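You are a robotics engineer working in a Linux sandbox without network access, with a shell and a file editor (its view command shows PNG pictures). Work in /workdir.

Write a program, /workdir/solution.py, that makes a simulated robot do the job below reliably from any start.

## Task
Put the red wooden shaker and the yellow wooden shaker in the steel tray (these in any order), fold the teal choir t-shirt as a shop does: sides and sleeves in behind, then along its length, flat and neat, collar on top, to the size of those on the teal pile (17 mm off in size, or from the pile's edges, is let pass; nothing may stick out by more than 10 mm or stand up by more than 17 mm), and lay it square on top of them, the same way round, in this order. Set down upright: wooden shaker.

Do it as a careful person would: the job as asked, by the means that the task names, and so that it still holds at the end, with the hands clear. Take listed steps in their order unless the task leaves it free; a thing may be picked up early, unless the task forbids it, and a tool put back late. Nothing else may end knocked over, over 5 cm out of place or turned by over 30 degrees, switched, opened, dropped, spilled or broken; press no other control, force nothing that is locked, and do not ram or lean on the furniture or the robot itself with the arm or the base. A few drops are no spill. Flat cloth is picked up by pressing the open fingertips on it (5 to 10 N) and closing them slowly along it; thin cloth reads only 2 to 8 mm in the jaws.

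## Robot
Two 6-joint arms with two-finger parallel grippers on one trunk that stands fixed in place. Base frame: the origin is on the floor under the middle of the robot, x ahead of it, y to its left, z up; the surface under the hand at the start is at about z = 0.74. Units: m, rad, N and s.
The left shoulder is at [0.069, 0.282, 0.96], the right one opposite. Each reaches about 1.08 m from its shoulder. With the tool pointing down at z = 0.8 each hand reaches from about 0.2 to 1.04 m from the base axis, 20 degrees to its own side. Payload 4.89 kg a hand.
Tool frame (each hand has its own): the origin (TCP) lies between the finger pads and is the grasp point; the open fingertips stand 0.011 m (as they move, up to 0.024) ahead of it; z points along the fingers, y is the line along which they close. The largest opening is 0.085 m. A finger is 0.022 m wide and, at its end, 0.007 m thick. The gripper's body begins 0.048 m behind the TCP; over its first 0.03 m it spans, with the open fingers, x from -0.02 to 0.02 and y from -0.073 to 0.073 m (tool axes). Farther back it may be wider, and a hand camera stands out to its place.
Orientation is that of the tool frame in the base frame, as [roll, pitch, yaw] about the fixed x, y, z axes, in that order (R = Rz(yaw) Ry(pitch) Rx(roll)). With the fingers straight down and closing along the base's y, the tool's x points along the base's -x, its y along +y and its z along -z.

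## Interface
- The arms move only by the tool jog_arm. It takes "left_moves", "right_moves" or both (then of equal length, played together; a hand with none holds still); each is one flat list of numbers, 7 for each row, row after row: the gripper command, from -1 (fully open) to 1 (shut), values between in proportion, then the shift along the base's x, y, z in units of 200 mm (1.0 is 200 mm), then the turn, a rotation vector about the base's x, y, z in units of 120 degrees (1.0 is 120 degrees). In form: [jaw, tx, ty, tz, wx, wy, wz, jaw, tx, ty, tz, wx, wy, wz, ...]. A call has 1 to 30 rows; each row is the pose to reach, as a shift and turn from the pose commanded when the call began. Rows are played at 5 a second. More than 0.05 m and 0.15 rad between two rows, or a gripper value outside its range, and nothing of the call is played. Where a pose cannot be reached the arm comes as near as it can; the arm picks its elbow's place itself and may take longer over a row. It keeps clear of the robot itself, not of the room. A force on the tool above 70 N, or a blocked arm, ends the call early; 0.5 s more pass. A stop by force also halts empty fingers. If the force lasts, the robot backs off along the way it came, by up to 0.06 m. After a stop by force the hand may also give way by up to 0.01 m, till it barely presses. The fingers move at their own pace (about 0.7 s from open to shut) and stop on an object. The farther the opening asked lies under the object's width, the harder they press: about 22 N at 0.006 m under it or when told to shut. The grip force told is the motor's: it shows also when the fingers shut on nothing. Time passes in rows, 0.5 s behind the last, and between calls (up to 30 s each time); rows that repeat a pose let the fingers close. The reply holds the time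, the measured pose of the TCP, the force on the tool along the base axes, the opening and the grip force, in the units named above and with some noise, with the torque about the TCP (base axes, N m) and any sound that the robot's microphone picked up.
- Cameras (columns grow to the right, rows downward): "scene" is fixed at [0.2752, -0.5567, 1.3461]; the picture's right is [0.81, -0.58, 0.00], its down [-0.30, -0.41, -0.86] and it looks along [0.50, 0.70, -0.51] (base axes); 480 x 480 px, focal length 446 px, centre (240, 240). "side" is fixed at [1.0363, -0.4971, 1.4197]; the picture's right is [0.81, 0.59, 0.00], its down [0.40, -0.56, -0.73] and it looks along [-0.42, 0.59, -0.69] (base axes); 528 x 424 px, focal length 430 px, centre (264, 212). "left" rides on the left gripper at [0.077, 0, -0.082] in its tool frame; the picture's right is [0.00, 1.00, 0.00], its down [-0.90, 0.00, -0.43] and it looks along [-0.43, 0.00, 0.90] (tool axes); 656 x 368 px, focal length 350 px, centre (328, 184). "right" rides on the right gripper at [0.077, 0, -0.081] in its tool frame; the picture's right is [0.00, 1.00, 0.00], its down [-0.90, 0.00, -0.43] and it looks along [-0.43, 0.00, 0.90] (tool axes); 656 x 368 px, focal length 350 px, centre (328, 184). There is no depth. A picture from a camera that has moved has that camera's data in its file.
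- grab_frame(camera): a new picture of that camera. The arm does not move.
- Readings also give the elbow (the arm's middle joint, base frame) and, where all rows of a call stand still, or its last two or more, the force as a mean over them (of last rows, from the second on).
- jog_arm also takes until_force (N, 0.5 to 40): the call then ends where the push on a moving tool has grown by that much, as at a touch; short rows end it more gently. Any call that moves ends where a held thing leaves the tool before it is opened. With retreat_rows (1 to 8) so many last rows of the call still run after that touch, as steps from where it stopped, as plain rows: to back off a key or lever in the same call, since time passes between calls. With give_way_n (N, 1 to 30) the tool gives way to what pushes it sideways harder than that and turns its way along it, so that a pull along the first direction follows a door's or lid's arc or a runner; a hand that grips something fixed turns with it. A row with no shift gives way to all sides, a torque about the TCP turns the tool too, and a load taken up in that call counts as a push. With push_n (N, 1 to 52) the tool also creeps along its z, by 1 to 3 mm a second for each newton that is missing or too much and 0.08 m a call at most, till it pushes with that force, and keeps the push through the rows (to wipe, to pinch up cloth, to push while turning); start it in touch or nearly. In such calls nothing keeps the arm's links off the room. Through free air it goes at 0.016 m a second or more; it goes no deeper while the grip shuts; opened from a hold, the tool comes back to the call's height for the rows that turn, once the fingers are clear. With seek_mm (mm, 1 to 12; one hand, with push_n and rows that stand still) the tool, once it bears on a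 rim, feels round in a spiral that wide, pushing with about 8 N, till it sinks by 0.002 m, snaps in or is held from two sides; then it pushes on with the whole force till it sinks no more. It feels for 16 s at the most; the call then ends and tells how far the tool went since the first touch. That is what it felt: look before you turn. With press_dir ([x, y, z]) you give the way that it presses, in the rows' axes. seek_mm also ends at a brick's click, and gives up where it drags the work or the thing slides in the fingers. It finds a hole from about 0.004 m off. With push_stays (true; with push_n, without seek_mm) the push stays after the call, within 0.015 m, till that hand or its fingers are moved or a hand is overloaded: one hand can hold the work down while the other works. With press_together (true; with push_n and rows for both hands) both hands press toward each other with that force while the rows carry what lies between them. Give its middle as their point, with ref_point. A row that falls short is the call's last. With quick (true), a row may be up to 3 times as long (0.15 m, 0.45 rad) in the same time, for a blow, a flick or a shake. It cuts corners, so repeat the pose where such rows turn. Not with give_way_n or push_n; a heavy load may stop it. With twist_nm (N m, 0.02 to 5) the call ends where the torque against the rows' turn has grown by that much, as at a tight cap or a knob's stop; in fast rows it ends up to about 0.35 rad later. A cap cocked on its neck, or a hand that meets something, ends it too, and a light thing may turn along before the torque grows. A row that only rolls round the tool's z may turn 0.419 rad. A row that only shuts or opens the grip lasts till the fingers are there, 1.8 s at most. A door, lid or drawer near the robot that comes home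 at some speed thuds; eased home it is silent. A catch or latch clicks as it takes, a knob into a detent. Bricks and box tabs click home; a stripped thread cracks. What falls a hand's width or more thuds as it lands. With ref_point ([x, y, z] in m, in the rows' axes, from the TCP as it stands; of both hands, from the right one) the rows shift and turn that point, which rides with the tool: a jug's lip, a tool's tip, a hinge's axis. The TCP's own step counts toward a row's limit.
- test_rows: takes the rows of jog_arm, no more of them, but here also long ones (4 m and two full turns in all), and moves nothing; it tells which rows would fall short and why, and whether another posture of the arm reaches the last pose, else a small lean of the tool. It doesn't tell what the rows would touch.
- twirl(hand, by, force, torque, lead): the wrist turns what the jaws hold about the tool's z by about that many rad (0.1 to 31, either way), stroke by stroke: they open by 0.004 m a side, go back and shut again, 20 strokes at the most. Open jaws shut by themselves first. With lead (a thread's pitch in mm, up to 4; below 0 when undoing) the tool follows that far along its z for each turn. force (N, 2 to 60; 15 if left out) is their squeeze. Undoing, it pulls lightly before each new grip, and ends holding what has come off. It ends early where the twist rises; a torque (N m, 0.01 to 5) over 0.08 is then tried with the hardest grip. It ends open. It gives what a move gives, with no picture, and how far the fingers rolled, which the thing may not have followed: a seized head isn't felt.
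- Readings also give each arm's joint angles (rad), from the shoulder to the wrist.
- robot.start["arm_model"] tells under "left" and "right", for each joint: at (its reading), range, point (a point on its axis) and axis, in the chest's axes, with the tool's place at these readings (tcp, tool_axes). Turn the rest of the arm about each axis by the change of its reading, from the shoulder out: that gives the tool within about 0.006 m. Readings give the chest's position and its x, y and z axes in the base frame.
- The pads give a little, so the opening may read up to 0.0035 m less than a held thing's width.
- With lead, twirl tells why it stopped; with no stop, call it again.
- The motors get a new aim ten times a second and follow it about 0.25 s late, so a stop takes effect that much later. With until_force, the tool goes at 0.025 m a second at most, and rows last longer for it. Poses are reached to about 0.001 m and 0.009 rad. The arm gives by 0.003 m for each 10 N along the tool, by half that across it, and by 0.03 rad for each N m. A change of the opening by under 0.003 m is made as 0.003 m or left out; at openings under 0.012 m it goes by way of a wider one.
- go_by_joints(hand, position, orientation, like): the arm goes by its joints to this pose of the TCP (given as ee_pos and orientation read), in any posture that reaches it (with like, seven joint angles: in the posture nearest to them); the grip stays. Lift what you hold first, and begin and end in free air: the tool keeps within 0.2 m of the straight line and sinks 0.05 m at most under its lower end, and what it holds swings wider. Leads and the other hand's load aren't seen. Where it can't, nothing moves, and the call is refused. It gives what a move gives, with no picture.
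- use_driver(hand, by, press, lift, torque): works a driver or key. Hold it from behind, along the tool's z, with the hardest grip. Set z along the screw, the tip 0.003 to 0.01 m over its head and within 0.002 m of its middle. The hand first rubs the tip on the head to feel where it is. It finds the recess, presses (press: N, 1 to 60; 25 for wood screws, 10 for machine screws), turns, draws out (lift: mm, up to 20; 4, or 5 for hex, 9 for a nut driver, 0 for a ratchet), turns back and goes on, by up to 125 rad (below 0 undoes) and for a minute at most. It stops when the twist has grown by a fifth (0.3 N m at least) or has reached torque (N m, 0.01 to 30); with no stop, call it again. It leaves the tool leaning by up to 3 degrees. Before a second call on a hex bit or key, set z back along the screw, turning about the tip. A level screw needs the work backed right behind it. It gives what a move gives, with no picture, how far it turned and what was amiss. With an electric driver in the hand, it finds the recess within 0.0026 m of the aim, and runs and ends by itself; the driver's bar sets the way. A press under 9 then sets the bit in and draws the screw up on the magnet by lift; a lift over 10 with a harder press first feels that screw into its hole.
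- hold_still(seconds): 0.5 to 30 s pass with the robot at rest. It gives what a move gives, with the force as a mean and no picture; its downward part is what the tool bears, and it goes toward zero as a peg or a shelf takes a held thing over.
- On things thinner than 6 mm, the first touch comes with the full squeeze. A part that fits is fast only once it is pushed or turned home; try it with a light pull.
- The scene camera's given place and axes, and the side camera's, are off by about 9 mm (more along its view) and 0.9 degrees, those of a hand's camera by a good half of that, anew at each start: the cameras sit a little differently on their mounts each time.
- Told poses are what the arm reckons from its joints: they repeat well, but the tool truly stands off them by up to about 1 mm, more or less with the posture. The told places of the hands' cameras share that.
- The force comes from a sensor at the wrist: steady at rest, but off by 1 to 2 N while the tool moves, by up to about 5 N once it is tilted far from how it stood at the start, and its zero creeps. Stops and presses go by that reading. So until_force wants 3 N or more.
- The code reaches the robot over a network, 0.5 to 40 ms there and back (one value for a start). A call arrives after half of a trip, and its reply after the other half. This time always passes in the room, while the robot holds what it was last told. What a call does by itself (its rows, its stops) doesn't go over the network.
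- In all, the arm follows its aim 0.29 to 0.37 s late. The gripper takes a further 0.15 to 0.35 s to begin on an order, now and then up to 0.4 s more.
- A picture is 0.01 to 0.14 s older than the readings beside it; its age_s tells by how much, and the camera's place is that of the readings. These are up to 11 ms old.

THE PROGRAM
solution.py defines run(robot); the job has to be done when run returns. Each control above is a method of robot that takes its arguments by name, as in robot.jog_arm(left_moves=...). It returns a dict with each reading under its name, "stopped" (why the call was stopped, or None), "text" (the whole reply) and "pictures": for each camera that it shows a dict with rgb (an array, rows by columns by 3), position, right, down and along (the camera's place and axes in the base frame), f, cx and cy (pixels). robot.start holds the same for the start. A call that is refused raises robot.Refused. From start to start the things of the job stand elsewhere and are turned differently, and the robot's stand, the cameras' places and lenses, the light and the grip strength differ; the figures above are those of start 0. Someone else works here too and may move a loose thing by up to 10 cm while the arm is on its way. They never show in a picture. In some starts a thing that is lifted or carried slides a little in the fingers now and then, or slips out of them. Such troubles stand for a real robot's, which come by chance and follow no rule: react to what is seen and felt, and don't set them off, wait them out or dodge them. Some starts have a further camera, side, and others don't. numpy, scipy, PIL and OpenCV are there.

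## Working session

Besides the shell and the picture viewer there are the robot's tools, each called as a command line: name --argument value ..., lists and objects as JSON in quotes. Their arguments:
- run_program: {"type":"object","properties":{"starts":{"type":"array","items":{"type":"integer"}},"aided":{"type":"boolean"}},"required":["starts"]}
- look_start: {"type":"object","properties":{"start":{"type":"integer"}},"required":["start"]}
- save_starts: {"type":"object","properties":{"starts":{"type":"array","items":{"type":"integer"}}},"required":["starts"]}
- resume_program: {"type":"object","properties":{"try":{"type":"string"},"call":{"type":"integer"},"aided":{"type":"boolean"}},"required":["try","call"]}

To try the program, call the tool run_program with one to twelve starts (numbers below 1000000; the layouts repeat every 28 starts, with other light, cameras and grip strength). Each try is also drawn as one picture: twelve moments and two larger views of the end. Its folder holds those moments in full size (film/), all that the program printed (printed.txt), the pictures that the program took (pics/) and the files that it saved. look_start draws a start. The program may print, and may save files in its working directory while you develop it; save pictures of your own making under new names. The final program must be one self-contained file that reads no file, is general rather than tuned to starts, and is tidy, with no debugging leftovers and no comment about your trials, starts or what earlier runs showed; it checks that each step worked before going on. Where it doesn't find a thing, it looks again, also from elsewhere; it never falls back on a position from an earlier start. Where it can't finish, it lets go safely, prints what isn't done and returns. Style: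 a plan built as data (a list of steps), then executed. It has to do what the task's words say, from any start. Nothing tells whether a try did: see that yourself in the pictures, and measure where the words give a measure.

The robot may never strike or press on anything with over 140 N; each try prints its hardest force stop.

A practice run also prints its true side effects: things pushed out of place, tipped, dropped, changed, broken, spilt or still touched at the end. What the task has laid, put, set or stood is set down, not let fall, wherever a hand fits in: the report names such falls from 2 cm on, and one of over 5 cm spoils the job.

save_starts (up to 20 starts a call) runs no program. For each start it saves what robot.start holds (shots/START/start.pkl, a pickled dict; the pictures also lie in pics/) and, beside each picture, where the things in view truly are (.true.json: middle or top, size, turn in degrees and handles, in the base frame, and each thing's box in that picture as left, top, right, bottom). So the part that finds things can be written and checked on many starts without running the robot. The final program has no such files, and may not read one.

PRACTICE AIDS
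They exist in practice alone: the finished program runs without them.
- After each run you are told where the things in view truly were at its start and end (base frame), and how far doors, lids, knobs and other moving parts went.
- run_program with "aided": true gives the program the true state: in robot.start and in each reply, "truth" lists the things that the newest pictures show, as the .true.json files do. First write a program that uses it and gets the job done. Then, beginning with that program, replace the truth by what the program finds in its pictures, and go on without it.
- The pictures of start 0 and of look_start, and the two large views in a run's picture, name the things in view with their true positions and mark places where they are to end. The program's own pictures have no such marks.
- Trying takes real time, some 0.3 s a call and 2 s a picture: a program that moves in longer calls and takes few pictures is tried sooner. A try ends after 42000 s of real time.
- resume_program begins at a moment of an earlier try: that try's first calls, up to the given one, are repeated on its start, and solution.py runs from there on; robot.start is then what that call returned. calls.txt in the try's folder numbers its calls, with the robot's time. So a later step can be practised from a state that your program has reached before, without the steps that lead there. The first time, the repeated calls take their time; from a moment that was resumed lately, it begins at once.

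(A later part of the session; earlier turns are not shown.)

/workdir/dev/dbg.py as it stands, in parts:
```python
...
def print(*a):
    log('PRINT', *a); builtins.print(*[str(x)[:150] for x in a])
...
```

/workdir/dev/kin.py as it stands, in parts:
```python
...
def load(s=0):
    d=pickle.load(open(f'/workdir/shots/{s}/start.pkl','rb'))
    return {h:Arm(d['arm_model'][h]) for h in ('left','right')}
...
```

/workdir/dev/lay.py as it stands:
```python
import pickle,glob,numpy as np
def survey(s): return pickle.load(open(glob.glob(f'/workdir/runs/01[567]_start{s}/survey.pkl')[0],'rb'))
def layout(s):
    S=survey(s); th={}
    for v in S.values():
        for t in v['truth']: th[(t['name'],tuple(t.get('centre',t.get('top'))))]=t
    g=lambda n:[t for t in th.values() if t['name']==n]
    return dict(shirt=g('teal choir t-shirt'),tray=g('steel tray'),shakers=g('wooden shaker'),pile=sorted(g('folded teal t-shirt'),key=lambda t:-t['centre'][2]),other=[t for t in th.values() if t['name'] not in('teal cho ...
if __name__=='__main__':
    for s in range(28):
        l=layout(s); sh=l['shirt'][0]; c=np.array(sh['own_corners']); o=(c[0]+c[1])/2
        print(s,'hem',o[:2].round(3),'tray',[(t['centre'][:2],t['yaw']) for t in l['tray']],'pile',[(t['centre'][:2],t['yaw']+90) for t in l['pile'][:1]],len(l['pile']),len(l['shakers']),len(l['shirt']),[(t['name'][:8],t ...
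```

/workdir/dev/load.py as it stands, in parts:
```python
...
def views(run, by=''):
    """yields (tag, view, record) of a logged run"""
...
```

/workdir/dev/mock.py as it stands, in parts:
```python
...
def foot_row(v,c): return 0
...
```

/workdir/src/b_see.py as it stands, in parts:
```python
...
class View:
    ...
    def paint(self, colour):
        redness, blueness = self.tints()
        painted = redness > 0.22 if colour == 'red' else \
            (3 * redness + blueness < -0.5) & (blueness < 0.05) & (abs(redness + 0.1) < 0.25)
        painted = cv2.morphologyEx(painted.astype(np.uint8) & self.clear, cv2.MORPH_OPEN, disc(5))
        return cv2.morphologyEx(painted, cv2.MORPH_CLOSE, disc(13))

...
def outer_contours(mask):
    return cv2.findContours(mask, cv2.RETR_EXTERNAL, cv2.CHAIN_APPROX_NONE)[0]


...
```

run_program --starts '[56,57,58,59,60,61,65,67,69,75,80,82]' --aided true

```text
start 56: the program ran to its end; ended at 320 s after 168 calls; force stops 0; side effects: none; picture: runs/029_start56/film.png
truly, at the start (base frame, m): wooden shaker middle [0.663, 0.058, 0.77], turned -112.0 degrees; choir tray top [0.825, 0.125, 0.744], turned -78.0 degrees; wooden shaker middle [0.667, 0.221, 0.77], turned -91.0 degrees; teal choir t-shirt middle [0.882, -0.23, 0.742], its own corners (two of the hem, then the upper outer ends) [[0.65, -0.064, 0.742], [0.651, -0.397, 0.742], [0.997, -0.482, 0.743], [0.996, 0.022, 0.743]], the middle of its top edge [1.085, -0.23, 0.742], 100% lying open; steel tray middle [0.825, 0.125, 0.755], turned -78.0 degrees
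truly, at the end (base frame, m): wooden shaker middle [0.855, 0.106, 0.774], turned -68.0 degrees; choir tray top [0.825, 0.125, 0.744], turned -78.0 degrees; wooden shaker middle [0.794, 0.143, 0.774], turned -62.0 degrees; teal choir t-shirt middle [0.883, -0.643, 0.792], its own corners (two of the hem, then the upper outer ends) [[0.967, -0.634, 0.791], [0.952, -0.677, 0.789], [0.944, -0.612, 0.796], [0.918, -0.702, 0.792]], the middle of its top edge [0.992, -0.677, 0.783], 29% lying open; steel tray middle [0.825, 0.125, 0.755], turned -78.0 degrees; folded teal t-shirt middle [0.894, -0.647, 0.771], turned -107.0 degrees; folded teal t-shirt middle [0.89, -0.65, 0.75], turned -109.0 degrees
The job is done.

start 57: the program ran to its end; ended at 286 s after 168 calls; force stops 0; side effects: none; picture: runs/029_start57/film.png
truly, at the start (base frame, m): wooden shaker middle [0.69, 0.114, 0.77], turned 63.0 degrees; choir tray top [0.882, 0.179, 0.744], turned -120.0 degrees; wooden shaker middle [0.701, 0.212, 0.77], turned -56.0 degrees; teal choir t-shirt middle [0.867, -0.204, 0.742], its own corners (two of the hem, then the upper outer ends) [[0.639, -0.033, 0.742], [0.632, -0.366, 0.742], [0.977, -0.459, 0.743], [0.986, 0.045, 0.743]], the middle of its top edge [1.07, -0.208, 0.742], 100% lying open; steel tray middle [0.882, 0.179, 0.755], turned -120.0 degrees
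truly, at the end (base frame, m): wooden shaker middle [0.847, 0.167, 0.774], turned 59.0 degrees; choir tray top [0.882, 0.179, 0.744], turned -120.0 degrees; wooden shaker middle [0.915, 0.187, 0.774], turned -70.0 degrees; teal choir t-shirt middle [0.743, -0.597, 0.792], its own corners (two of the hem, then the upper outer ends) [[0.83, -0.554, 0.791], [0.834, -0.615, 0.789], [0.776, -0.535, 0.796], [0.789, -0.635, 0.791]], the middle of its top edge [0.856, -0.601, 0.783], 28% lying open; steel tray middle [0.882, 0.179, 0.755], turned -120.0 degrees; folded teal t-shirt middle [0.758, -0.595, 0.771], turned -87.0 degrees; folded teal t-shirt middle [0.758, -0.595, 0.75], turned -87.0 degrees
put the shakers in the tray: something is in the way of the grip on the yellow shaker
The job is done.

start 58: the program ran to its end; ended at 309 s after 161 calls; force stops 0; side effects: none; picture: runs/029_start58/film.png
truly, at the start (base frame, m): wooden shaker middle [0.769, 0.044, 0.77], turned -81.0 degrees; choir tray top [0.887, 0.21, 0.744], turned -104.0 degrees; wooden shaker middle [0.659, 0.119, 0.77], turned -115.0 degrees; teal choir t-shirt middle [0.866, -0.154, 0.742], its own corners (two of the hem, then the upper outer ends) [[0.64, 0.02, 0.742], [0.629, -0.313, 0.742], [0.973, -0.409, 0.743], [0.989, 0.095, 0.743]], the middle of its top edge [1.069, -0.16, 0.742], 100% lying open; folded teal t-shirt middle [0.865, -0.589, 0.771], turned -106.0 degrees; folded teal t-shirt middle [0.863, -0.585, 0.75], turned -109.0 degrees; steel tray middle [0.887, 0.21, 0.755], turned -104.0 degrees
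truly, at the end (base frame, m): wooden shaker middle [0.917, 0.228, 0.774], turned -66.0 degrees; choir tray top [0.887, 0.21, 0.744], turned -104.0 degrees; wooden shaker middle [0.855, 0.192, 0.774], turned -101.0 degrees; teal choir t-shirt middle [0.852, -0.58, 0.792], its own corners (two of the hem, then the upper outer ends) [[0.93, -0.576, 0.79], [0.908, -0.626, 0.789], [0.916, -0.543, 0.796], [0.893, -0.634, 0.792]], the middle of its top edge [0.969, -0.613, 0.783], 30% lying open; steel tray middle [0.887, 0.21, 0.755], turned -104.0 degrees; folded teal t-shirt middle [0.862, -0.581, 0.771], turned -106.0 degrees; folded teal t-shirt middle [0.858, -0.585, 0.75], turned -108.0 degrees
The job is done.

start 59: the program ran to its end; ended at 343 s after 173 calls; force stops 0; side effects: none; picture: runs/029_start59/film.png
truly, at the start (base frame, m): wooden shaker middle [0.714, 0.067, 0.77], turned -5.0 degrees; choir tray top [0.864, 0.08, 0.744], turned -91.0 degrees; wooden shaker middle [0.781, 0.202, 0.77], turned -81.0 degrees; teal choir t-shirt middle [0.891, -0.274, 0.742], its own corners (two of the hem, then the upper outer ends) [[0.662, -0.105, 0.742], [0.657, -0.438, 0.742], [1.002, -0.528, 0.743], [1.009, -0.024, 0.743]], the middle of its top edge [1.094, -0.277, 0.742], 100% lying open; steel tray middle [0.864, 0.08, 0.755], turned -91.0 degrees
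truly, at the end (base frame, m): wooden shaker middle [0.837, 0.054, 0.774], turned 14.0 degrees; choir tray top [0.864, 0.08, 0.744], turned -91.0 degrees; wooden shaker middle [0.888, 0.102, 0.774], turned -66.0 degrees; teal choir t-shirt middle [0.816, -0.728, 0.79], its own corners (two of the hem, then the upper outer ends) [[0.882, -0.631, 0.793], [0.878, -0.706, 0.787], [0.884, -0.687, 0.793], [0.866, -0.767, 0.794]], the middle of its top edge [0.936, -0.747, 0.783], 31% lying open; steel tray middle [0.864, 0.08, 0.755], turned -91.0 degrees; folded teal t-shirt middle [0.827, -0.715, 0.771], turned -82.0 degrees; folded teal t-shirt middle [0.828, -0.71, 0.75], turned -83.0 degrees
Not done: have it at the pile's size

start 60: the program ran to its end; ended at 301 s after 157 calls; force stops 0; side effects: none; picture: runs/029_start60/film.png
truly, at the start (base frame, m): wooden shaker middle [0.711, 0.088, 0.77], turned -154.0 degrees; choir tray top [0.861, 0.188, 0.744], turned -104.0 degrees; wooden shaker middle [0.719, 0.255, 0.77], turned -54.0 degrees; teal choir t-shirt middle [0.893, -0.209, 0.742], its own corners (two of the hem, then the upper outer ends) [[0.668, -0.033, 0.742], [0.655, -0.366, 0.742], [0.997, -0.465, 0.743], [1.018, 0.039, 0.743]], the middle of its top edge [1.096, -0.217, 0.742], 100% lying open; steel tray middle [0.861, 0.188, 0.755], turned -104.0 degrees
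truly, at the end (base frame, m): wooden shaker middle [0.83, 0.168, 0.774], turned -140.0 degrees; choir tray top [0.861, 0.188, 0.744], turned -104.0 degrees; wooden shaker middle [0.89, 0.206, 0.774], turned -55.0 degrees; teal choir t-shirt middle [0.88, -0.641, 0.792], its own corners (two of the hem, then the upper outer ends) [[0.965, -0.623, 0.79], [0.953, -0.672, 0.789], [0.938, -0.595, 0.796], [0.917, -0.691, 0.79]], the middle of its top edge [0.993, -0.645, 0.783], 28% lying open; steel tray middle [0.861, 0.188, 0.755], turned -104.0 degrees; folded teal t-shirt middle [0.893, -0.64, 0.771], turned -96.0 degrees; folded teal t-shirt middle [0.891, -0.649, 0.75], turned -97.0 degrees
The job is done.

start 61: the program ran to its end; ended at 302 s after 157 calls; force stops 0; side effects: none; picture: runs/029_start61/film.png
truly, at the start (base frame, m): wooden shaker middle [0.672, -0.021, 0.77], turned -70.0 degrees; choir tray top [0.869, 0.104, 0.744], turned -84.0 degrees; wooden shaker middle [0.656, 0.197, 0.77], turned -129.0 degrees; teal choir t-shirt middle [0.866, -0.213, 0.742], its own corners (two of the hem, then the upper outer ends) [[0.634, -0.048, 0.742], [0.635, -0.38, 0.742], [0.982, -0.465, 0.743], [0.98, 0.039, 0.743]], the middle of its top edge [1.069, -0.213, 0.742], 100% lying open
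truly, at the end (base frame, m): wooden shaker middle [0.896, 0.081, 0.774], turned -33.0 degrees; choir tray top [0.869, 0.104, 0.744], turned -84.0 degrees; wooden shaker middle [0.84, 0.126, 0.774], turned -104.0 degrees; teal choir t-shirt middle [0.848, -0.657, 0.793], its own corners (two of the hem, then the upper outer ends) [[0.94, -0.633, 0.793], [0.91, -0.701, 0.793], [0.914, -0.63, 0.801], [0.862, -0.694, 0.79]], the middle of its top edge [0.951, -0.702, 0.783], 28% lying open; steel tray middle [0.869, 0.104, 0.755], turned -84.0 degrees; folded teal t-shirt middle [0.859, -0.659, 0.771], turned -113.0 degrees; folded teal t-shirt middle [0.854, -0.657, 0.75], turned -115.0 degrees
The job is done.

start 65: the program ran to its end; ended at 328 s after 170 calls; force stops 0; side effects: none; picture: runs/029_start65/film.png
truly, at the start (base frame, m): wooden shaker middle [0.69, -0.027, 0.77], turned -94.0 degrees; choir tray top [0.863, 0.051, 0.744], turned -92.0 degrees; wooden shaker middle [0.708, 0.158, 0.77], turned -67.0 degrees; teal choir t-shirt middle [0.902, -0.267, 0.742], its own corners (two of the hem, then the upper outer ends) [[0.67, -0.102, 0.742], [0.671, -0.435, 0.742], [1.018, -0.519, 0.743], [1.016, -0.014, 0.743]], the middle of its top edge [1.105, -0.266, 0.742], 100% lying open; folded teal t-shirt middle [0.829, -0.678, 0.771], turned -93.0 degrees; folded teal t-shirt middle [0.827, -0.677, 0.75], turned -95.0 degrees; steel tray middle [0.863, 0.051, 0.755], turned -92.0 degrees
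truly, at the end (base frame, m): wooden shaker middle [0.832, 0.026, 0.774], turned -61.0 degrees; choir tray top [0.863, 0.051, 0.744], turned -92.0 degrees; wooden shaker middle [0.885, 0.076, 0.774], turned -47.0 degrees; teal choir t-shirt middle [0.821, -0.671, 0.792], its own corners (two of the hem, then the upper outer ends) [[0.907, -0.633, 0.788], [0.882, -0.692, 0.787], [0.894, -0.623, 0.8], [0.852, -0.654, 0.786]], the middle of its top edge [0.94, -0.677, 0.783], 29% lying open; steel tray middle [0.863, 0.051, 0.755], turned -92.0 degrees; folded teal t-shirt middle [0.827, -0.67, 0.771], turned -94.0 degrees; folded teal t-shirt middle [0.824, -0.677, 0.75], turned -96.0 degrees
The job is done.

start 67: the program ran to its end; ended at 300 s after 157 calls; force stops 0; side effects: none; picture: runs/029_start67/film.png
truly, at the start (base frame, m): wooden shaker middle [0.686, 0.107, 0.77], turned -100.0 degrees; choir tray top [0.877, 0.127, 0.744], turned -103.0 degrees; wooden shaker middle [0.694, 0.228, 0.77], turned -83.0 degrees; teal choir t-shirt middle [0.875, -0.212, 0.742], its own corners (two of the hem, then the upper outer ends) [[0.646, -0.043, 0.742], [0.641, -0.376, 0.742], [0.986, -0.466, 0.743], [0.993, 0.038, 0.743]], the middle of its top edge [1.078, -0.215, 0.742], 100% lying open; steel tray middle [0.877, 0.127, 0.755], turned -103.0 degrees
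truly, at the end (base frame, m): wooden shaker middle [0.895, 0.097, 0.774], turned -88.0 degrees; choir tray top [0.877, 0.127, 0.744], turned -103.0 degrees; wooden shaker middle [0.857, 0.156, 0.774], turned -80.0 degrees; teal choir t-shirt middle [0.808, -0.667, 0.792], its own corners (two of the hem, then the upper outer ends) [[0.881, -0.633, 0.79], [0.882, -0.684, 0.789], [0.856, -0.613, 0.796], [0.852, -0.708, 0.791]], the middle of its top edge [0.925, -0.656, 0.783], 29% lying open; steel tray middle [0.877, 0.127, 0.755], turned -103.0 degrees; folded teal t-shirt middle [0.818, -0.665, 0.771], turned -86.0 degrees; folded teal t-shirt middle [0.82, -0.665, 0.75], turned -87.0 degrees
The job is done.

start 69: the program ran to its end; ended at 286 s after 151 calls; force stops 0; side effects: none; picture: runs/029_start69/film.png
truly, at the start (base frame, m): wooden shaker middle [0.703, 0.01, 0.77], turned -113.0 degrees; choir tray top [0.832, 0.058, 0.744], turned -87.0 degrees; wooden shaker middle [0.667, 0.134, 0.77], turned -25.0 degrees; teal choir t-shirt middle [0.836, -0.254, 0.742], its own corners (two of the hem, then the upper outer ends) [[0.61, -0.08, 0.742], [0.599, -0.413, 0.742], [0.942, -0.51, 0.743], [0.959, -0.006, 0.743]], the middle of its top edge [1.039, -0.261, 0.742], 100% lying open; steel tray middle [0.832, 0.058, 0.755], turned -87.0 degrees
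truly, at the end (base frame, m): wooden shaker middle [0.857, 0.037, 0.774], turned -78.0 degrees; choir tray top [0.832, 0.058, 0.744], turned -87.0 degrees; wooden shaker middle [0.807, 0.083, 0.774], turned 4.0 degrees; teal choir t-shirt middle [0.804, -0.671, 0.792], its own corners (two of the hem, then the upper outer ends) [[0.887, -0.628, 0.791], [0.882, -0.698, 0.788], [0.857, -0.625, 0.801], [0.843, -0.7, 0.789]], the middle of its top edge [0.922, -0.67, 0.783], 30% lying open; steel tray middle [0.832, 0.058, 0.755], turned -87.0 degrees; folded teal t-shirt middle [0.816, -0.672, 0.771], turned -91.0 degrees; folded teal t-shirt middle [0.814, -0.675, 0.75], turned -92.0 degrees
The job is done.

start 75: the program ran to its end; ended at 297 s after 160 calls; force stops 0; side effects: none; picture: runs/029_start75/film.png
truly, at the start (base frame, m): wooden shaker middle [0.715, 0.174, 0.77], turned 158.0 degrees; choir tray top [0.872, 0.274, 0.744], turned -96.0 degrees; wooden shaker middle [0.677, 0.312, 0.77], turned -76.0 degrees; teal choir t-shirt middle [0.866, -0.13, 0.742], its own corners (two of the hem, then the upper outer ends) [[0.635, 0.036, 0.742], [0.634, -0.297, 0.742], [0.981, -0.383, 0.743], [0.981, 0.122, 0.743]], the middle of its top edge [1.069, -0.13, 0.742], 100% lying open; steel tray middle [0.872, 0.274, 0.755], turned -96.0 degrees
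truly, at the end (base frame, m): wooden shaker middle [0.894, 0.248, 0.774], turned 174.0 degrees; choir tray top [0.872, 0.274, 0.744], turned -96.0 degrees; wooden shaker middle [0.847, 0.301, 0.774], turned -71.0 degrees; teal choir t-shirt middle [0.809, -0.536, 0.793], its own corners (two of the hem, then the upper outer ends) [[0.875, -0.476, 0.79], [0.887, -0.527, 0.789], [0.843, -0.473, 0.798], [0.801, -0.514, 0.787]], the middle of its top edge [0.923, -0.51, 0.783], 30% lying open; steel tray middle [0.872, 0.274, 0.755], turned -96.0 degrees; folded teal t-shirt middle [0.819, -0.528, 0.771], turned -71.0 degrees; folded teal t-shirt middle [0.819, -0.531, 0.75], turned -72.0 degrees
The job is done.

start 80: the program ran to its end; ended at 317 s after 181 calls; force stops 0; side effects: none; picture: runs/029_start80/film.png
truly, at the start (base frame, m): wooden shaker middle [0.708, 0.084, 0.77], turned -61.0 degrees; choir tray top [0.861, 0.19, 0.744], turned -90.0 degrees; wooden shaker middle [0.699, 0.211, 0.77], turned 176.0 degrees; teal choir t-shirt middle [0.891, -0.183, 0.742], its own corners (two of the hem, then the upper outer ends) [[0.658, -0.018, 0.742], [0.661, -0.351, 0.742], [1.007, -0.435, 0.743], [1.004, 0.07, 0.743]], the middle of its top edge [1.094, -0.182, 0.742], 100% lying open; steel tray middle [0.861, 0.19, 0.755], turned -90.0 degrees
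truly, at the end (base frame, m): wooden shaker middle [0.834, 0.164, 0.774], turned -33.0 degrees; choir tray top [0.861, 0.19, 0.744], turned -90.0 degrees; wooden shaker middle [0.885, 0.214, 0.774], turned -165.0 degrees; teal choir t-shirt middle [0.842, -0.578, 0.792], its own corners (two of the hem, then the upper outer ends) [[0.927, -0.591, 0.793], [0.897, -0.635, 0.789], [0.913, -0.561, 0.797], [0.863, -0.643, 0.791]], the middle of its top edge [0.949, -0.621, 0.783], 28% lying open; steel tray middle [0.861, 0.19, 0.755], turned -90.0 degrees; folded teal t-shirt middle [0.849, -0.585, 0.771], turned -120.0 degrees; folded teal t-shirt middle [0.844, -0.581, 0.75], turned -121.0 degrees
The job is done.

start 82: the program ran to its end; ended at 245 s after 177 calls; force stops 0; side effects: none; picture: runs/029_start82/film.png
truly, at the start (base frame, m): wooden shaker middle [0.73, 0.009, 0.77], turned 102.0 degrees; choir tray top [0.942, 0.155, 0.744], turned -120.0 degrees; wooden shaker middle [0.675, 0.118, 0.77], turned -98.0 degrees; teal choir t-shirt middle [0.839, -0.222, 0.742], its own corners (two of the hem, then the upper outer ends) [[0.608, -0.055, 0.742], [0.607, -0.388, 0.742], [0.953, -0.475, 0.743], [0.954, 0.03, 0.743]], the middle of its top edge [1.042, -0.223, 0.742], 100% lying open; steel tray middle [0.942, 0.155, 0.755], turned -120.0 degrees
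truly, at the end (base frame, m): wooden shaker middle [0.974, 0.166, 0.774], turned 105.0 degrees; choir tray top [0.942, 0.155, 0.744], turned -120.0 degrees; wooden shaker middle [0.738, 0.132, 0.77], turned -108.0 degrees; teal choir t-shirt middle [0.839, -0.222, 0.742], its own corners (two of the hem, then the upper outer ends) [[0.608, -0.055, 0.742], [0.607, -0.388, 0.742], [0.953, -0.475, 0.743], [0.954, 0.03, 0.743]], the middle of its top edge [1.042, -0.223, 0.742], 100% lying open; steel tray middle [0.942, 0.155, 0.755], turned -120.0 degrees; folded teal t-shirt middle [0.842, -0.672, 0.771], turned -72.0 degrees; folded teal t-shirt middle [0.84, -0.666, 0.75], turned -75.0 degrees
put the shakers in the tray: the yellow shaker was put back
put the shakers in the tray: the yellow shaker was put back
put the shakers in the tray: stopped in row 6 (left hand): the held thing left the tool; the commanded pose is now the measured one
put the shakers in the tray: the yellow shaker was put back
put the shakers in the tray: stopped in row 8 (left hand): the held thing left the tool; the commanded pose is now the measured one
put the shakers in the tray: the yellow shaker was put back
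put the shakers in the tray: the yellow shaker was put back
put the shakers in the tray: the yellow shaker was put back
put the shakers in the tray: the yellow shaker was put back
Not done: put the shakers in the tray; fold the first side in; fold the second side in; turn the strip; fold it along its length; have it at the pile'
```

```bash
cd /workdir; sed -n '/look_at_shakers/,$p' runs/029_start82/log.txt | cut -c1-150 | grep -v "take_shaker t=\|release_shaker\|find_tray\|search t=" | head -120; python dev/fin.py 029 0 4
```

```text
[14] LOOK left look_at_shakers/search
[16] LOOK left move_shaker/take_shaker
[20] LOOK left put_shaker_in_tray/move_shaker
[21] put_shaker_in_tray/move_shaker t=33.1 real=62 l: [0.839 0.079 0.799] y=-29 l=10 w=0.041 F=[-0.2, 0.3, -0.8] 
[22] LOOK left put_shaker_in_tray/move_shaker
     T wooden shake [0.839, 0.079, 0.815] 105.0 0
[23] put_shaker_in_tray/move_shaker t=35.2 real=68 l: [0.973 0.166 0.8  ] y=-29 l=10 w=0.041 F=[-0.8, 0.0, -0.5] 
[24] move_shaker/set_down t=37.8 real=74 l: [0.973 0.166 0.758] y=-29 l=10 w=0.041 F=[-0.9, 0.4, 1.6] stopped in row 2 (left hand): the force on the t
[28] LOOK left look_at_shakers/search
     T wooden shake [0.974, 0.166, 0.774] 105.0 0
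[30] LOOK left look_closely/search
[32] LOOK left move_shaker/take_shaker
[36] LOOK left put_shaker_in_tray/move_shaker
[37] put_shaker_in_tray/move_shaker t=56.9 real=113 l: [0.808 0.136 0.799] y=-30 l=0 w=0.0413 F=[0.1, 0.5, -0.1] 
[38] LOOK left put_shaker_in_tray/move_shaker
     T wooden shake [0.81, 0.135, 0.815] -101.0 0
[39] put_shaker_in_tray/move_shaker t=58.9 real=121 l: [0.672 0.119 0.799] y=-26 l=0 w=0.0413 F=[-0.1, 1.2, -0.9] 
[40] move_shaker/set_down t=61.7 real=127 l: [0.673 0.118 0.754] y=-26 l=0 w=0.0413 F=[0.1, 1.1, -0.1] stopped in row 2 (left hand): the force on the 
PRINT put the shakers in the tray: the yellow shaker was put back
[43] _run_code/let_go t=65.4 real=133 l: [0.673 0.119 0.9  ] y=-26 l=0 w=0.0554 F=[0.0, 0.7, -0.9] 
[45] LOOK left look_at_shakers/search
[47] LOOK left look_closely/search
[49] LOOK left move_shaker/take_shaker
[53] LOOK left put_shaker_in_tray/move_shaker
     T wooden shake [0.675, 0.118, 0.77] -99.0 0
[54] put_shaker_in_tray/move_shaker t=80.3 real=169 l: [0.808 0.136 0.799] y=-30 l=0 w=0.041 F=[-0.4, 0.7, -0.8] 
[55] LOOK left put_shaker_in_tray/move_shaker
     T wooden shake [0.81, 0.135, 0.815] -103.0 0
[56] put_shaker_in_tray/move_shaker t=82.3 real=175 l: [0.673 0.119 0.799] y=-27 l=0 w=0.041 F=[0.2, 0.1, -0.6] 
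[57] move_shaker/set_down t=85.1 real=182 l: [0.673 0.119 0.754] y=-27 l=0 w=0.041 F=[-0.2, 1.1, 1.1] stopped in row 2 (left hand): the force on the t
PRINT put the shakers in the tray: the yellow shaker was put back
[60] _run_code/let_go t=89.0 real=192 l: [0.673 0.119 0.9  ] y=-26 l=0 w=0.055 F=[0.0, 0.7, -0.8] 
[62] LOOK left look_at_shakers/search
     T wooden shake [0.675, 0.118, 0.77] -100.0 0
[64] LOOK left look_closely/search
[66] LOOK left move_shaker/take_shaker
[70] LOOK left put_shaker_in_tray/move_shaker
     T wooden shake [0.676, 0.119, 0.77] -100.0 0
[71] put_shaker_in_tray/move_shaker t=103.1 real=227 l: [0.741 0.127 0.799] y=-28 l=0 w=0.0 F=[-0.1, 0.9, 0.2] stopped in row 6 (left hand): the held 
PRINT put the shakers in the tray: stopped in row 6 (left hand): the held thing left the tool; the commanded pose is now the measured one
[72] _run_code/let_go t=104.0 real=230 l: [0.741 0.127 0.799] y=-28 l=0 w=0.0 F=[0.3, 0.6, -0.1] 
[73] _run_code/let_go t=105.4 real=233 l: [0.741 0.127 0.799] y=-28 l=0 w=0.025 F=[0.4, 0.4, -0.1] 
[74] _run_code/let_go t=106.8 real=236 l: [0.741 0.127 0.9  ] y=-28 l=0 w=0.025 F=[-0.2, 0.7, -0.1] 
[76] LOOK left look_at_shakers/search
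     T wooden shake [0.677, 0.119, 0.77] -102.0 0
[78] LOOK left look_closely/search
[80] LOOK left move_shaker/take_shaker
[84] LOOK left put_shaker_in_tray/move_shaker
     T wooden shake [0.677, 0.121, 0.77] -102.0 0
[85] put_shaker_in_tray/move_shaker t=121.6 real=274 l: [0.807 0.137 0.799] y=-30 l=0 w=0.041 F=[-0.2, 1.0, -0.3] 
[86] LOOK left put_shaker_in_tray/move_shaker
     T wooden shake [0.81, 0.136, 0.815] -105.0 1
[87] put_shaker_in_tray/move_shaker t=123.7 real=281 l: [0.675 0.122 0.799] y=-26 l=0 w=0.041 F=[0.4, 0.7, -0.3] 
[88] move_shaker/set_down t=126.5 real=289 l: [0.675 0.122 0.754] y=-26 l=0 w=0.041 F=[0.4, 0.3, 1.0] stopped in row 2 (left hand): the force on the t
PRINT put the shakers in the tray: the yellow shaker was put back
[91] _run_code/let_go t=130.2 real=298 l: [0.675 0.122 0.901] y=-26 l=0 w=0.0558 F=[-0.2, 0.3, -0.2] 
[93] LOOK left look_at_shakers/search
     T wooden shake [0.677, 0.12, 0.77] -102.0 0
[95] LOOK left look_closely/search
[97] LOOK left move_shaker/take_shaker
[101] LOOK left put_shaker_in_tray/move_shaker
     T wooden shake [0.677, 0.12, 0.77] -101.0 0
[102] put_shaker_in_tray/move_shaker t=145.1 real=335 l: [0.768 0.131 0.803] y=-29 l=0 w=0.0 F=[0.2, 1.0, 0.4] stopped in row 8 (left hand): the held 
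PRINT put the shakers in the tray: stopped in row 8 (left hand): the held thing left the tool; the commanded pose is now the measured one
[103] _run_code/let_go t=146.0 real=337 l: [0.767 0.131 0.802] y=-29 l=0 w=0.0 F=[-0.1, 0.8, 0.0] 
[104] _run_code/let_go t=147.4 real=340 l: [0.767 0.131 0.802] y=-29 l=0 w=0.025 F=[-0.4, 0.6, -0.5] 
[105] _run_code/let_go t=148.8 real=343 l: [0.767 0.132 0.901] y=-29 l=0 w=0.025 F=[-0.8, 0.6, -0.6] 
[107] LOOK left look_at_shakers/search
     T wooden shake [0.737, 0.13, 0.77] -108.0 0
[109] LOOK left look_closely/search
[111] LOOK left move_shaker/take_shaker
[115] LOOK left put_shaker_in_tray/move_shaker
     T wooden shake [0.737, 0.13, 0.77] -107.0 0
[116] put_shaker_in_tray/move_shaker t=163.6 real=382 l: [0.81  0.139 0.799] y=-30 l=0 w=0.0417 F=[-0.7, 0.8, -0.4] 
[117] LOOK left put_shaker_in_tray/move_shaker
     T wooden shake [0.812, 0.138, 0.814] -114.0 0
[118] put_shaker_in_tray/move_shaker t=165.2 real=387 l: [0.735 0.131 0.799] y=-23 l=0 w=0.0417 F=[0.5, 1.2, -0.4] 
[119] move_shaker/set_down t=168.0 real=395 l: [0.735 0.131 0.754] y=-23 l=0 w=0.0417 F=[-0.1, 0.9, -0.1] stopped in row 2 (left hand): the force on t
PRINT put the shakers in the tray: the yellow shaker was put back
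[122] _run_code/let_go t=171.9 real=404 l: [0.735 0.131 0.9  ] y=-24 l=0 w=0.0558 F=[0.7, 1.0, -0.2] 
[124] LOOK left look_at_shakers/search
[126] LOOK left look_closely/search
[128] LOOK left move_shaker/take_shaker
[132] LOOK left put_shaker_in_tray/move_shaker
     T wooden shake [0.738, 0.13, 0.77] -108.0 0
[133] put_shaker_in_tray/move_shaker t=186.7 real=441 l: [0.81  0.139 0.799] y=-29 l=0 w=0.0417 F=[-0.2, 0.9, -0.5] 
[134] LOOK left put_shaker_in_tray/move_shaker
     T wooden shake [0.812, 0.138, 0.815] -114.0 1
[135] put_shaker_in_tray/move_shaker t=188.4 real=446 l: [0.734 0.131 0.799] y=-23 l=0 w=0.0417 F=[0.7, 1.5, -0.3] 
[136] move_shaker/set_down t=191.1 real=453 l: [0.734 0.131 0.754] y=-24 l=0 w=0.0417 F=[-0.1, 1.2, 1.3] stopped in row 2 (left hand): the force on th
PRINT put the shakers in the tray: the yellow shaker was put back
[139] _run_code/let_go t=194.8 real=462 l: [0.734 0.131 0.9  ] y=-24 l=0 w=0.0558 F=[0.1, 0.7, -0.2] 
[141] LOOK left look_at_shakers/search
[143] LOOK left look_closely/search
[145] LOOK left move_shaker/take_shaker
[149] LOOK left put_shaker_in_tray/move_shaker
     T wooden shake [0.737, 0.131, 0.77] -108.0 0
[150] put_shaker_in_tray/move_shaker t=209.5 real=501 l: [0.811 0.139 0.798] y=-29 l=0 w=0.0417 F=[0.1, 1.1, -0.1] 
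[151] LOOK left put_shaker_in_tray/move_shaker
     T wooden shake [0.812, 0.139, 0.815] -114.0 0
[152] put_shaker_in_tray/move_shaker t=211.2 real=506 l: [0.735 0.131 0.799] y=-24 l=0 w=0.0417 F=[0.6, 0.9, -0.1] 
[153] move_shaker/set_down t=214.0 real=515 l: [0.736 0.131 0.753] y=-24 l=0 w=0.0417 F=[0.2, 0.3, 0.5] stopped in row 2 (left hand): the force on the
PRINT put the shakers in the tray: the yellow shaker was put back
[156] _run_code/let_go t=217.7 real=523 l: [0.735 0.132 0.899] y=-24 l=0 w=0.0558 F=[0.0, 0.8, 0.2] 
[158] LOOK left look_at_shakers/search
[160] LOOK left look_closely/search
[162] LOOK left move_shaker/take_shaker
[166] LOOK left put_shaker_in_tray/move_shaker
     T wooden shake [0.738, 0.132, 0.77] -108.0 0
[167] put_shaker_in_tray/move_shaker t=232.7 real=566 l: [0.811 0.14  0.799] y=-30 l=0 w=0.0417 F=[-0.7, 1.0, -0.8] 
[168] LOOK left put_shaker_in_tray/move_shaker
     T wooden shake [0.813, 0.139, 0.815] -115.0 0
[169] put_shaker_in_tray/move_shaker t=234.4 real=571 l: [0.735 0.132 0.799] y=-23 l=0 w=0.0417 F=[0.1, 0.7, -0.1] 
[170] move_shaker/set_down t=237.1 real=581 l: [0.735 0.132 0.754] y=-23 l=0 w=0.0417 F=[0.1, 1.3, 1.3] stopped in row 2 (left hand): the force on the
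PRINT put the shakers in the tray: the yellow shaker was put back
[173] _run_code/let_go t=240.8 real=590 l: [0.735 0.133 0.9  ] y=-23 l=0 w=0.0558 F=[0.5, 0.8, -0.3] 
[175] LOOK left look_at_shakers/search
[177] LOOK left look_closely/search
PRINT Not done: put the shakers in the tray; fold the first side in; fold the second side in; turn the strip; fold it along its length; have it at the
56 top 30 u 6 -18 v -2 -2 neck [102.   1.] lower [-3. -4.]
57 top 31 u -0 -22 v -2 -3 neck [ 98. -11.] lower [0. 0.]
58 top 32 u 4 -9 v -2 -0 neck [112.  -1.] lower [-3. -5.]
59 top 28 u -4 -4 v -26 -2 neck [104. -46.] lower [2. 5.]
60 top 29 u 4 -16 v 1 -6 neck [100.   5.] lower [-1. -9.]
61 top 32 u 7 -20 v -3 -5 neck [101.  -4.] lower [-5. -0.]
65 top 31 u 8 -4 v 0 4 neck [114.   2.] lower [-3. -7.]
67 top 30 u 2 -9 v -0 -1 neck [107.   2.] lower [ 2. -0.]
69 top 29 u 3 -9 v 4 1 neck [106.   4.] lower [-2. -3.]
75 top 29 u 3 -12 v -11 -6 neck [105. -16.] lower [-1. -3.]
80 top 30 u 1 -10 v 10 8 neck [105.  19.] lower [-6.  1.]
```

View /workdir/dev/m.png

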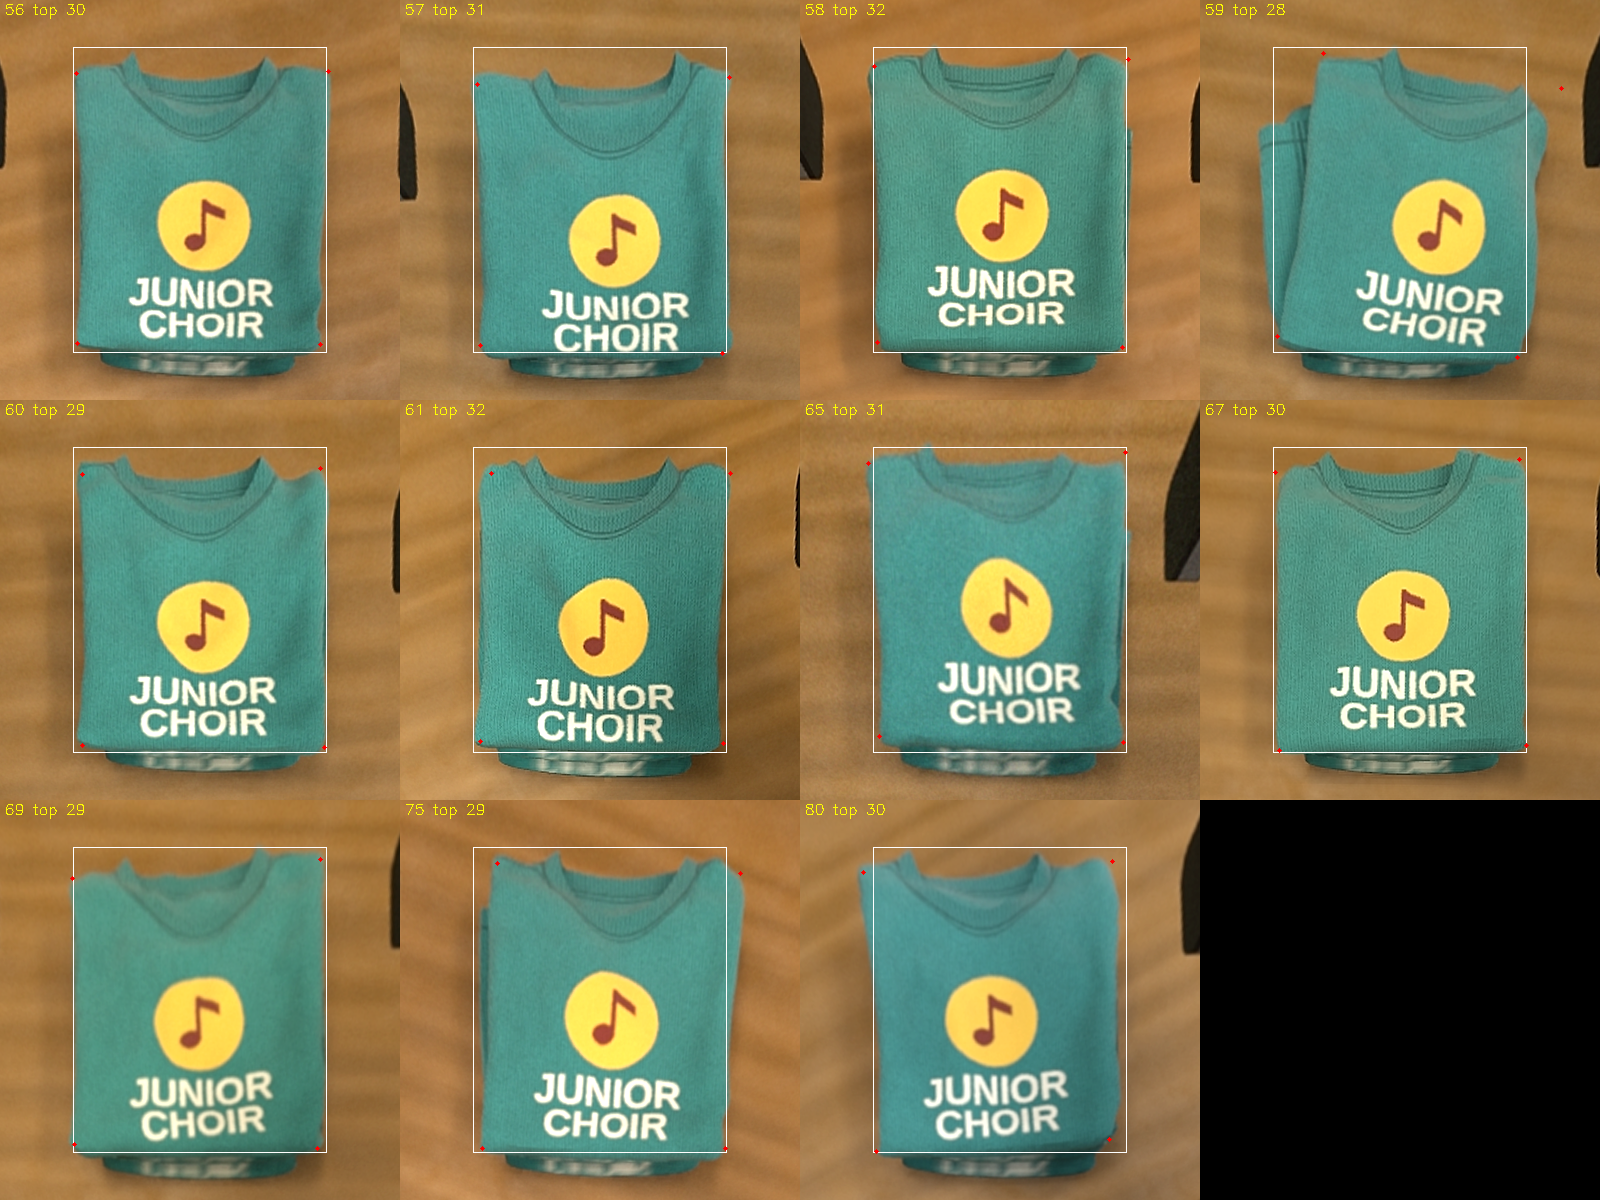

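```bash
cd /workdir && cat > /tmp/a.py <<'E'
exec(open('/workdir/dev/load.py').read())
L=[(t,v,r) for t,v,r in views('029_start82','move_shaker') if 'take_shaker' not in r['by']]
ims=[]
for t,v,r in L[:6]:
    col='red' if len(ims)<2 else 'yellow'
    im=v.picture['rgb'][...,::-1].copy(); m=v.paint(col); cv2.drawContours(im,outer_contours(m),-1,(255,255,255),1); ims.append(im); print(t,foot_row(v,col))
cv2.imwrite('/workdir/dev/m2.png',np.vstack([np.hstack(ims[i:i+2]) for i in range(0,6,2)]))
E
python /tmp/a.py; python dev/t20.py 029 59,75,80,67; for s in 56 57 58 59 60 61 65 67 69 75 80; do echo $s $(head -1 runs/029_start$s/log.txt | cut -c17-62) $(grep "  hem" runs/029_start$s/log.txt) $(grep "fold_length/pinch" runs/029_start$s/log.txt | grep -o "w=[0-9.]*") $(grep "find_shirt (3" runs/029_start$s/log.txt | head -1 | cut -c48-); done; grep -A3 "LOOK right press_test" runs/029_start*/log.txt | grep "T teal"
```

```text
029_start82:025 171
029_start82:027 172
029_start82:045 190
029_start82:047 178
029_start82:066 191
029_start82:068 178
029 56 mid: neck [116, -4] 0.827 hem [[17, -34], [19, 11]] slv2 [80, 44] 0.788 | after: neck [-46, -10] hem [[-3, -35], [2, 5]] slv2 [27, 40] corners [[-42, 85], [-34, -93], [169, -100], [174, 77]] []
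029 57 mid: neck [114, 5] 0.838 hem [[19, -70], [14, -11]] slv2 [80, 26] 0.775 | after: neck [-13, -23] hem [[-1, -75], [-7, -18]] slv2 [36, 8] corners [[-30, 52], [-24, -122], [175, 58], [181, -125]] []
029 58 mid: neck [117, -2] 0.848 hem [[15, -45], [17, 15]] slv2 [76, 35] 0.805 | after: neck [-46, -19] hem [[10, -43], [11, 9]] slv2 [23, 25] corners [[-46, 72], [-28, -107], [173, 82], [182, -103]] []
029 59 mid: neck [117, -1] 0.843 hem [[33, -128], [30, -49]] slv2 [75, 23] 0.796 | after: neck [-37, -28] hem [[24, -132], [23, -56]] slv2 [35, 4] corners [[-36, 60], [-29, -120], [177, 54], [189, -124]] [[423, 250]]
029 60 mid: neck [115, -8] 0.833 hem [[14, -43], [17, 8]] slv2 [77, 33] 0.778 | after: neck [-32, -26] hem [[1, -43], [6, 6]] slv2 [43, 27] corners [[-32, 69], [-27, -101], [173, -113], [178, 71]] []
029 61 mid: neck [115, -3] 0.832 hem [[16, -63], [17, 2]] slv2 [71, 13] 0.756 | after: neck [-39, -21] hem [[-1, -70], [3, -7]] slv2 [52, 9] corners [[-39, 73], [-30, -98], [177, -106], [177, 71]] []
029 65 mid: neck [119, -1] 0.854 hem [[13, -66], [24, -4]] slv2 [71, -37] 0.752 | after: neck [-51, -53] hem [[-2, -72], [11, -9]] slv2 [47, -45] corners [[-64, 41], [-33, -133], [165, 78], [176, -104]] [[368, 201]]
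029 67 mid: neck [114, -4] 0.846 hem [[17, -51], [14, 3]] slv2 [70, 33] 0.784 | after: neck [-41, -27] hem [[11, -53], [9, -3]] slv2 [41, 22] corners [[-46, 61], [-24, -110], [169, 81], [182, -103]] [[415, 226]]
029 69 mid: neck [115, -3] 0.83 hem [[10, -53], [18, 8]] slv2 [71, 10] 0.754 | after: neck [-38, -15] hem [[-2, -55], [9, 7]] slv2 [47, 10] corners [[-35, 78], [-34, -97], [177, 78], [180, -106]] [[392, 199]]
029 75 mid: neck [117, 2] 0.83 hem [[14, -45], [15, 8]] slv2 [105, -31] 0.745 | after: neck [-48, -13] hem [[-5, -47], [-6, -2]] slv2 [76, -31] corners [[-55, 69], [-36, -96], [162, 86], [178, -90]] []
029 80 mid: neck [114, -4] 0.84 hem [[13, -35], [20, 15]] slv2 [75, 41] 0.793 | after: neck [-37, -27] hem [[4, -35], [11, 12]] slv2 [37, 38] corners [[-39, 70], [-27, -102], [180, 76], [182, -101]] [[334, 206]]
56 'rise3': 0.005, 'arc3': 0.11, 'bias3': 0.02, ' hem [0.0117 0.0088] w=0.0044 w=0.0048 np.float64(44.7), 'cover', 1.0, array([0.232, 0.185]))
57 'rise3': 0.005, 'arc3': 0.11, 'bias3': 0.04, ' hem [ 0.0145 -0.007 ] w=0.0032 w=0.0044 np.float64(48.7), 'cover', 0.93, array([0.231, 0.192]))
58 'rise3': 0.005, 'arc3': 0.125, 'bias3': 0.02, hem [0.0128 0.0019] w=0.004 w=0.0044 np.float64(48.2), 'cover', 0.9, array([0.237, 0.186]))
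59 'rise3': 0.005, 'arc3': 0.125, 'bias3': 0.04, hem [0.0156 0. ] w=0.0024 w=0.004 w=0.0424 w=0.006 np.float64(54.0), 'cover', 0.83, array([0.234, 0.208]))
60 'rise3': 0.009, 'arc3': 0.11, 'bias3': 0.02, ' hem [ 0.0122 -0.0004] w=0.0039 w=0.0035 np.float64(45.0), 'cover', 0.99, array([0.224, 0.184]))
61 'rise3': 0.009, 'arc3': 0.11, 'bias3': 0.04, ' hem [0.0121 0.0095] w=0.0032 w=0.0068 np.float64(46.8), 'cover', 1.0, array([0.229, 0.186]))
65 'rise3': 0.009, 'arc3': 0.125, 'bias3': 0.02, hem [0.0109 0.0055] w=0.0029 w=0.0039 np.float64(49.1), 'cover', 0.88, array([0.237, 0.184]))
67 'rise3': 0.009, 'arc3': 0.125, 'bias3': 0.04, hem [0.0107 0.0055] w=0.0037 w=0.0039 np.float64(49.2), 'cover', 0.95, array([0.24 , 0.187]))
69 'rise3': 0.013, 'arc3': 0.11, 'bias3': 0.02, ' hem [ 0.0103 -0.0009] w=0.0047 w=0.0053 np.float64(46.2), 'cover', 0.94, array([0.23 , 0.192]))
75 'rise3': 0.013, 'arc3': 0.11, 'bias3': 0.04, ' hem [0.0119 0.01 ] w=0.0043 w=0.005 np.float64(51.1), 'cover', 0.94, array([0.234, 0.189]))
80 'rise3': 0.013, 'arc3': 0.125, 'bias3': 0.02, hem [0.0143 0.0085] w=0.0028 w=0.004 np.float64(46.6), 'cover', 0.98, array([0.233, 0.184]))
```

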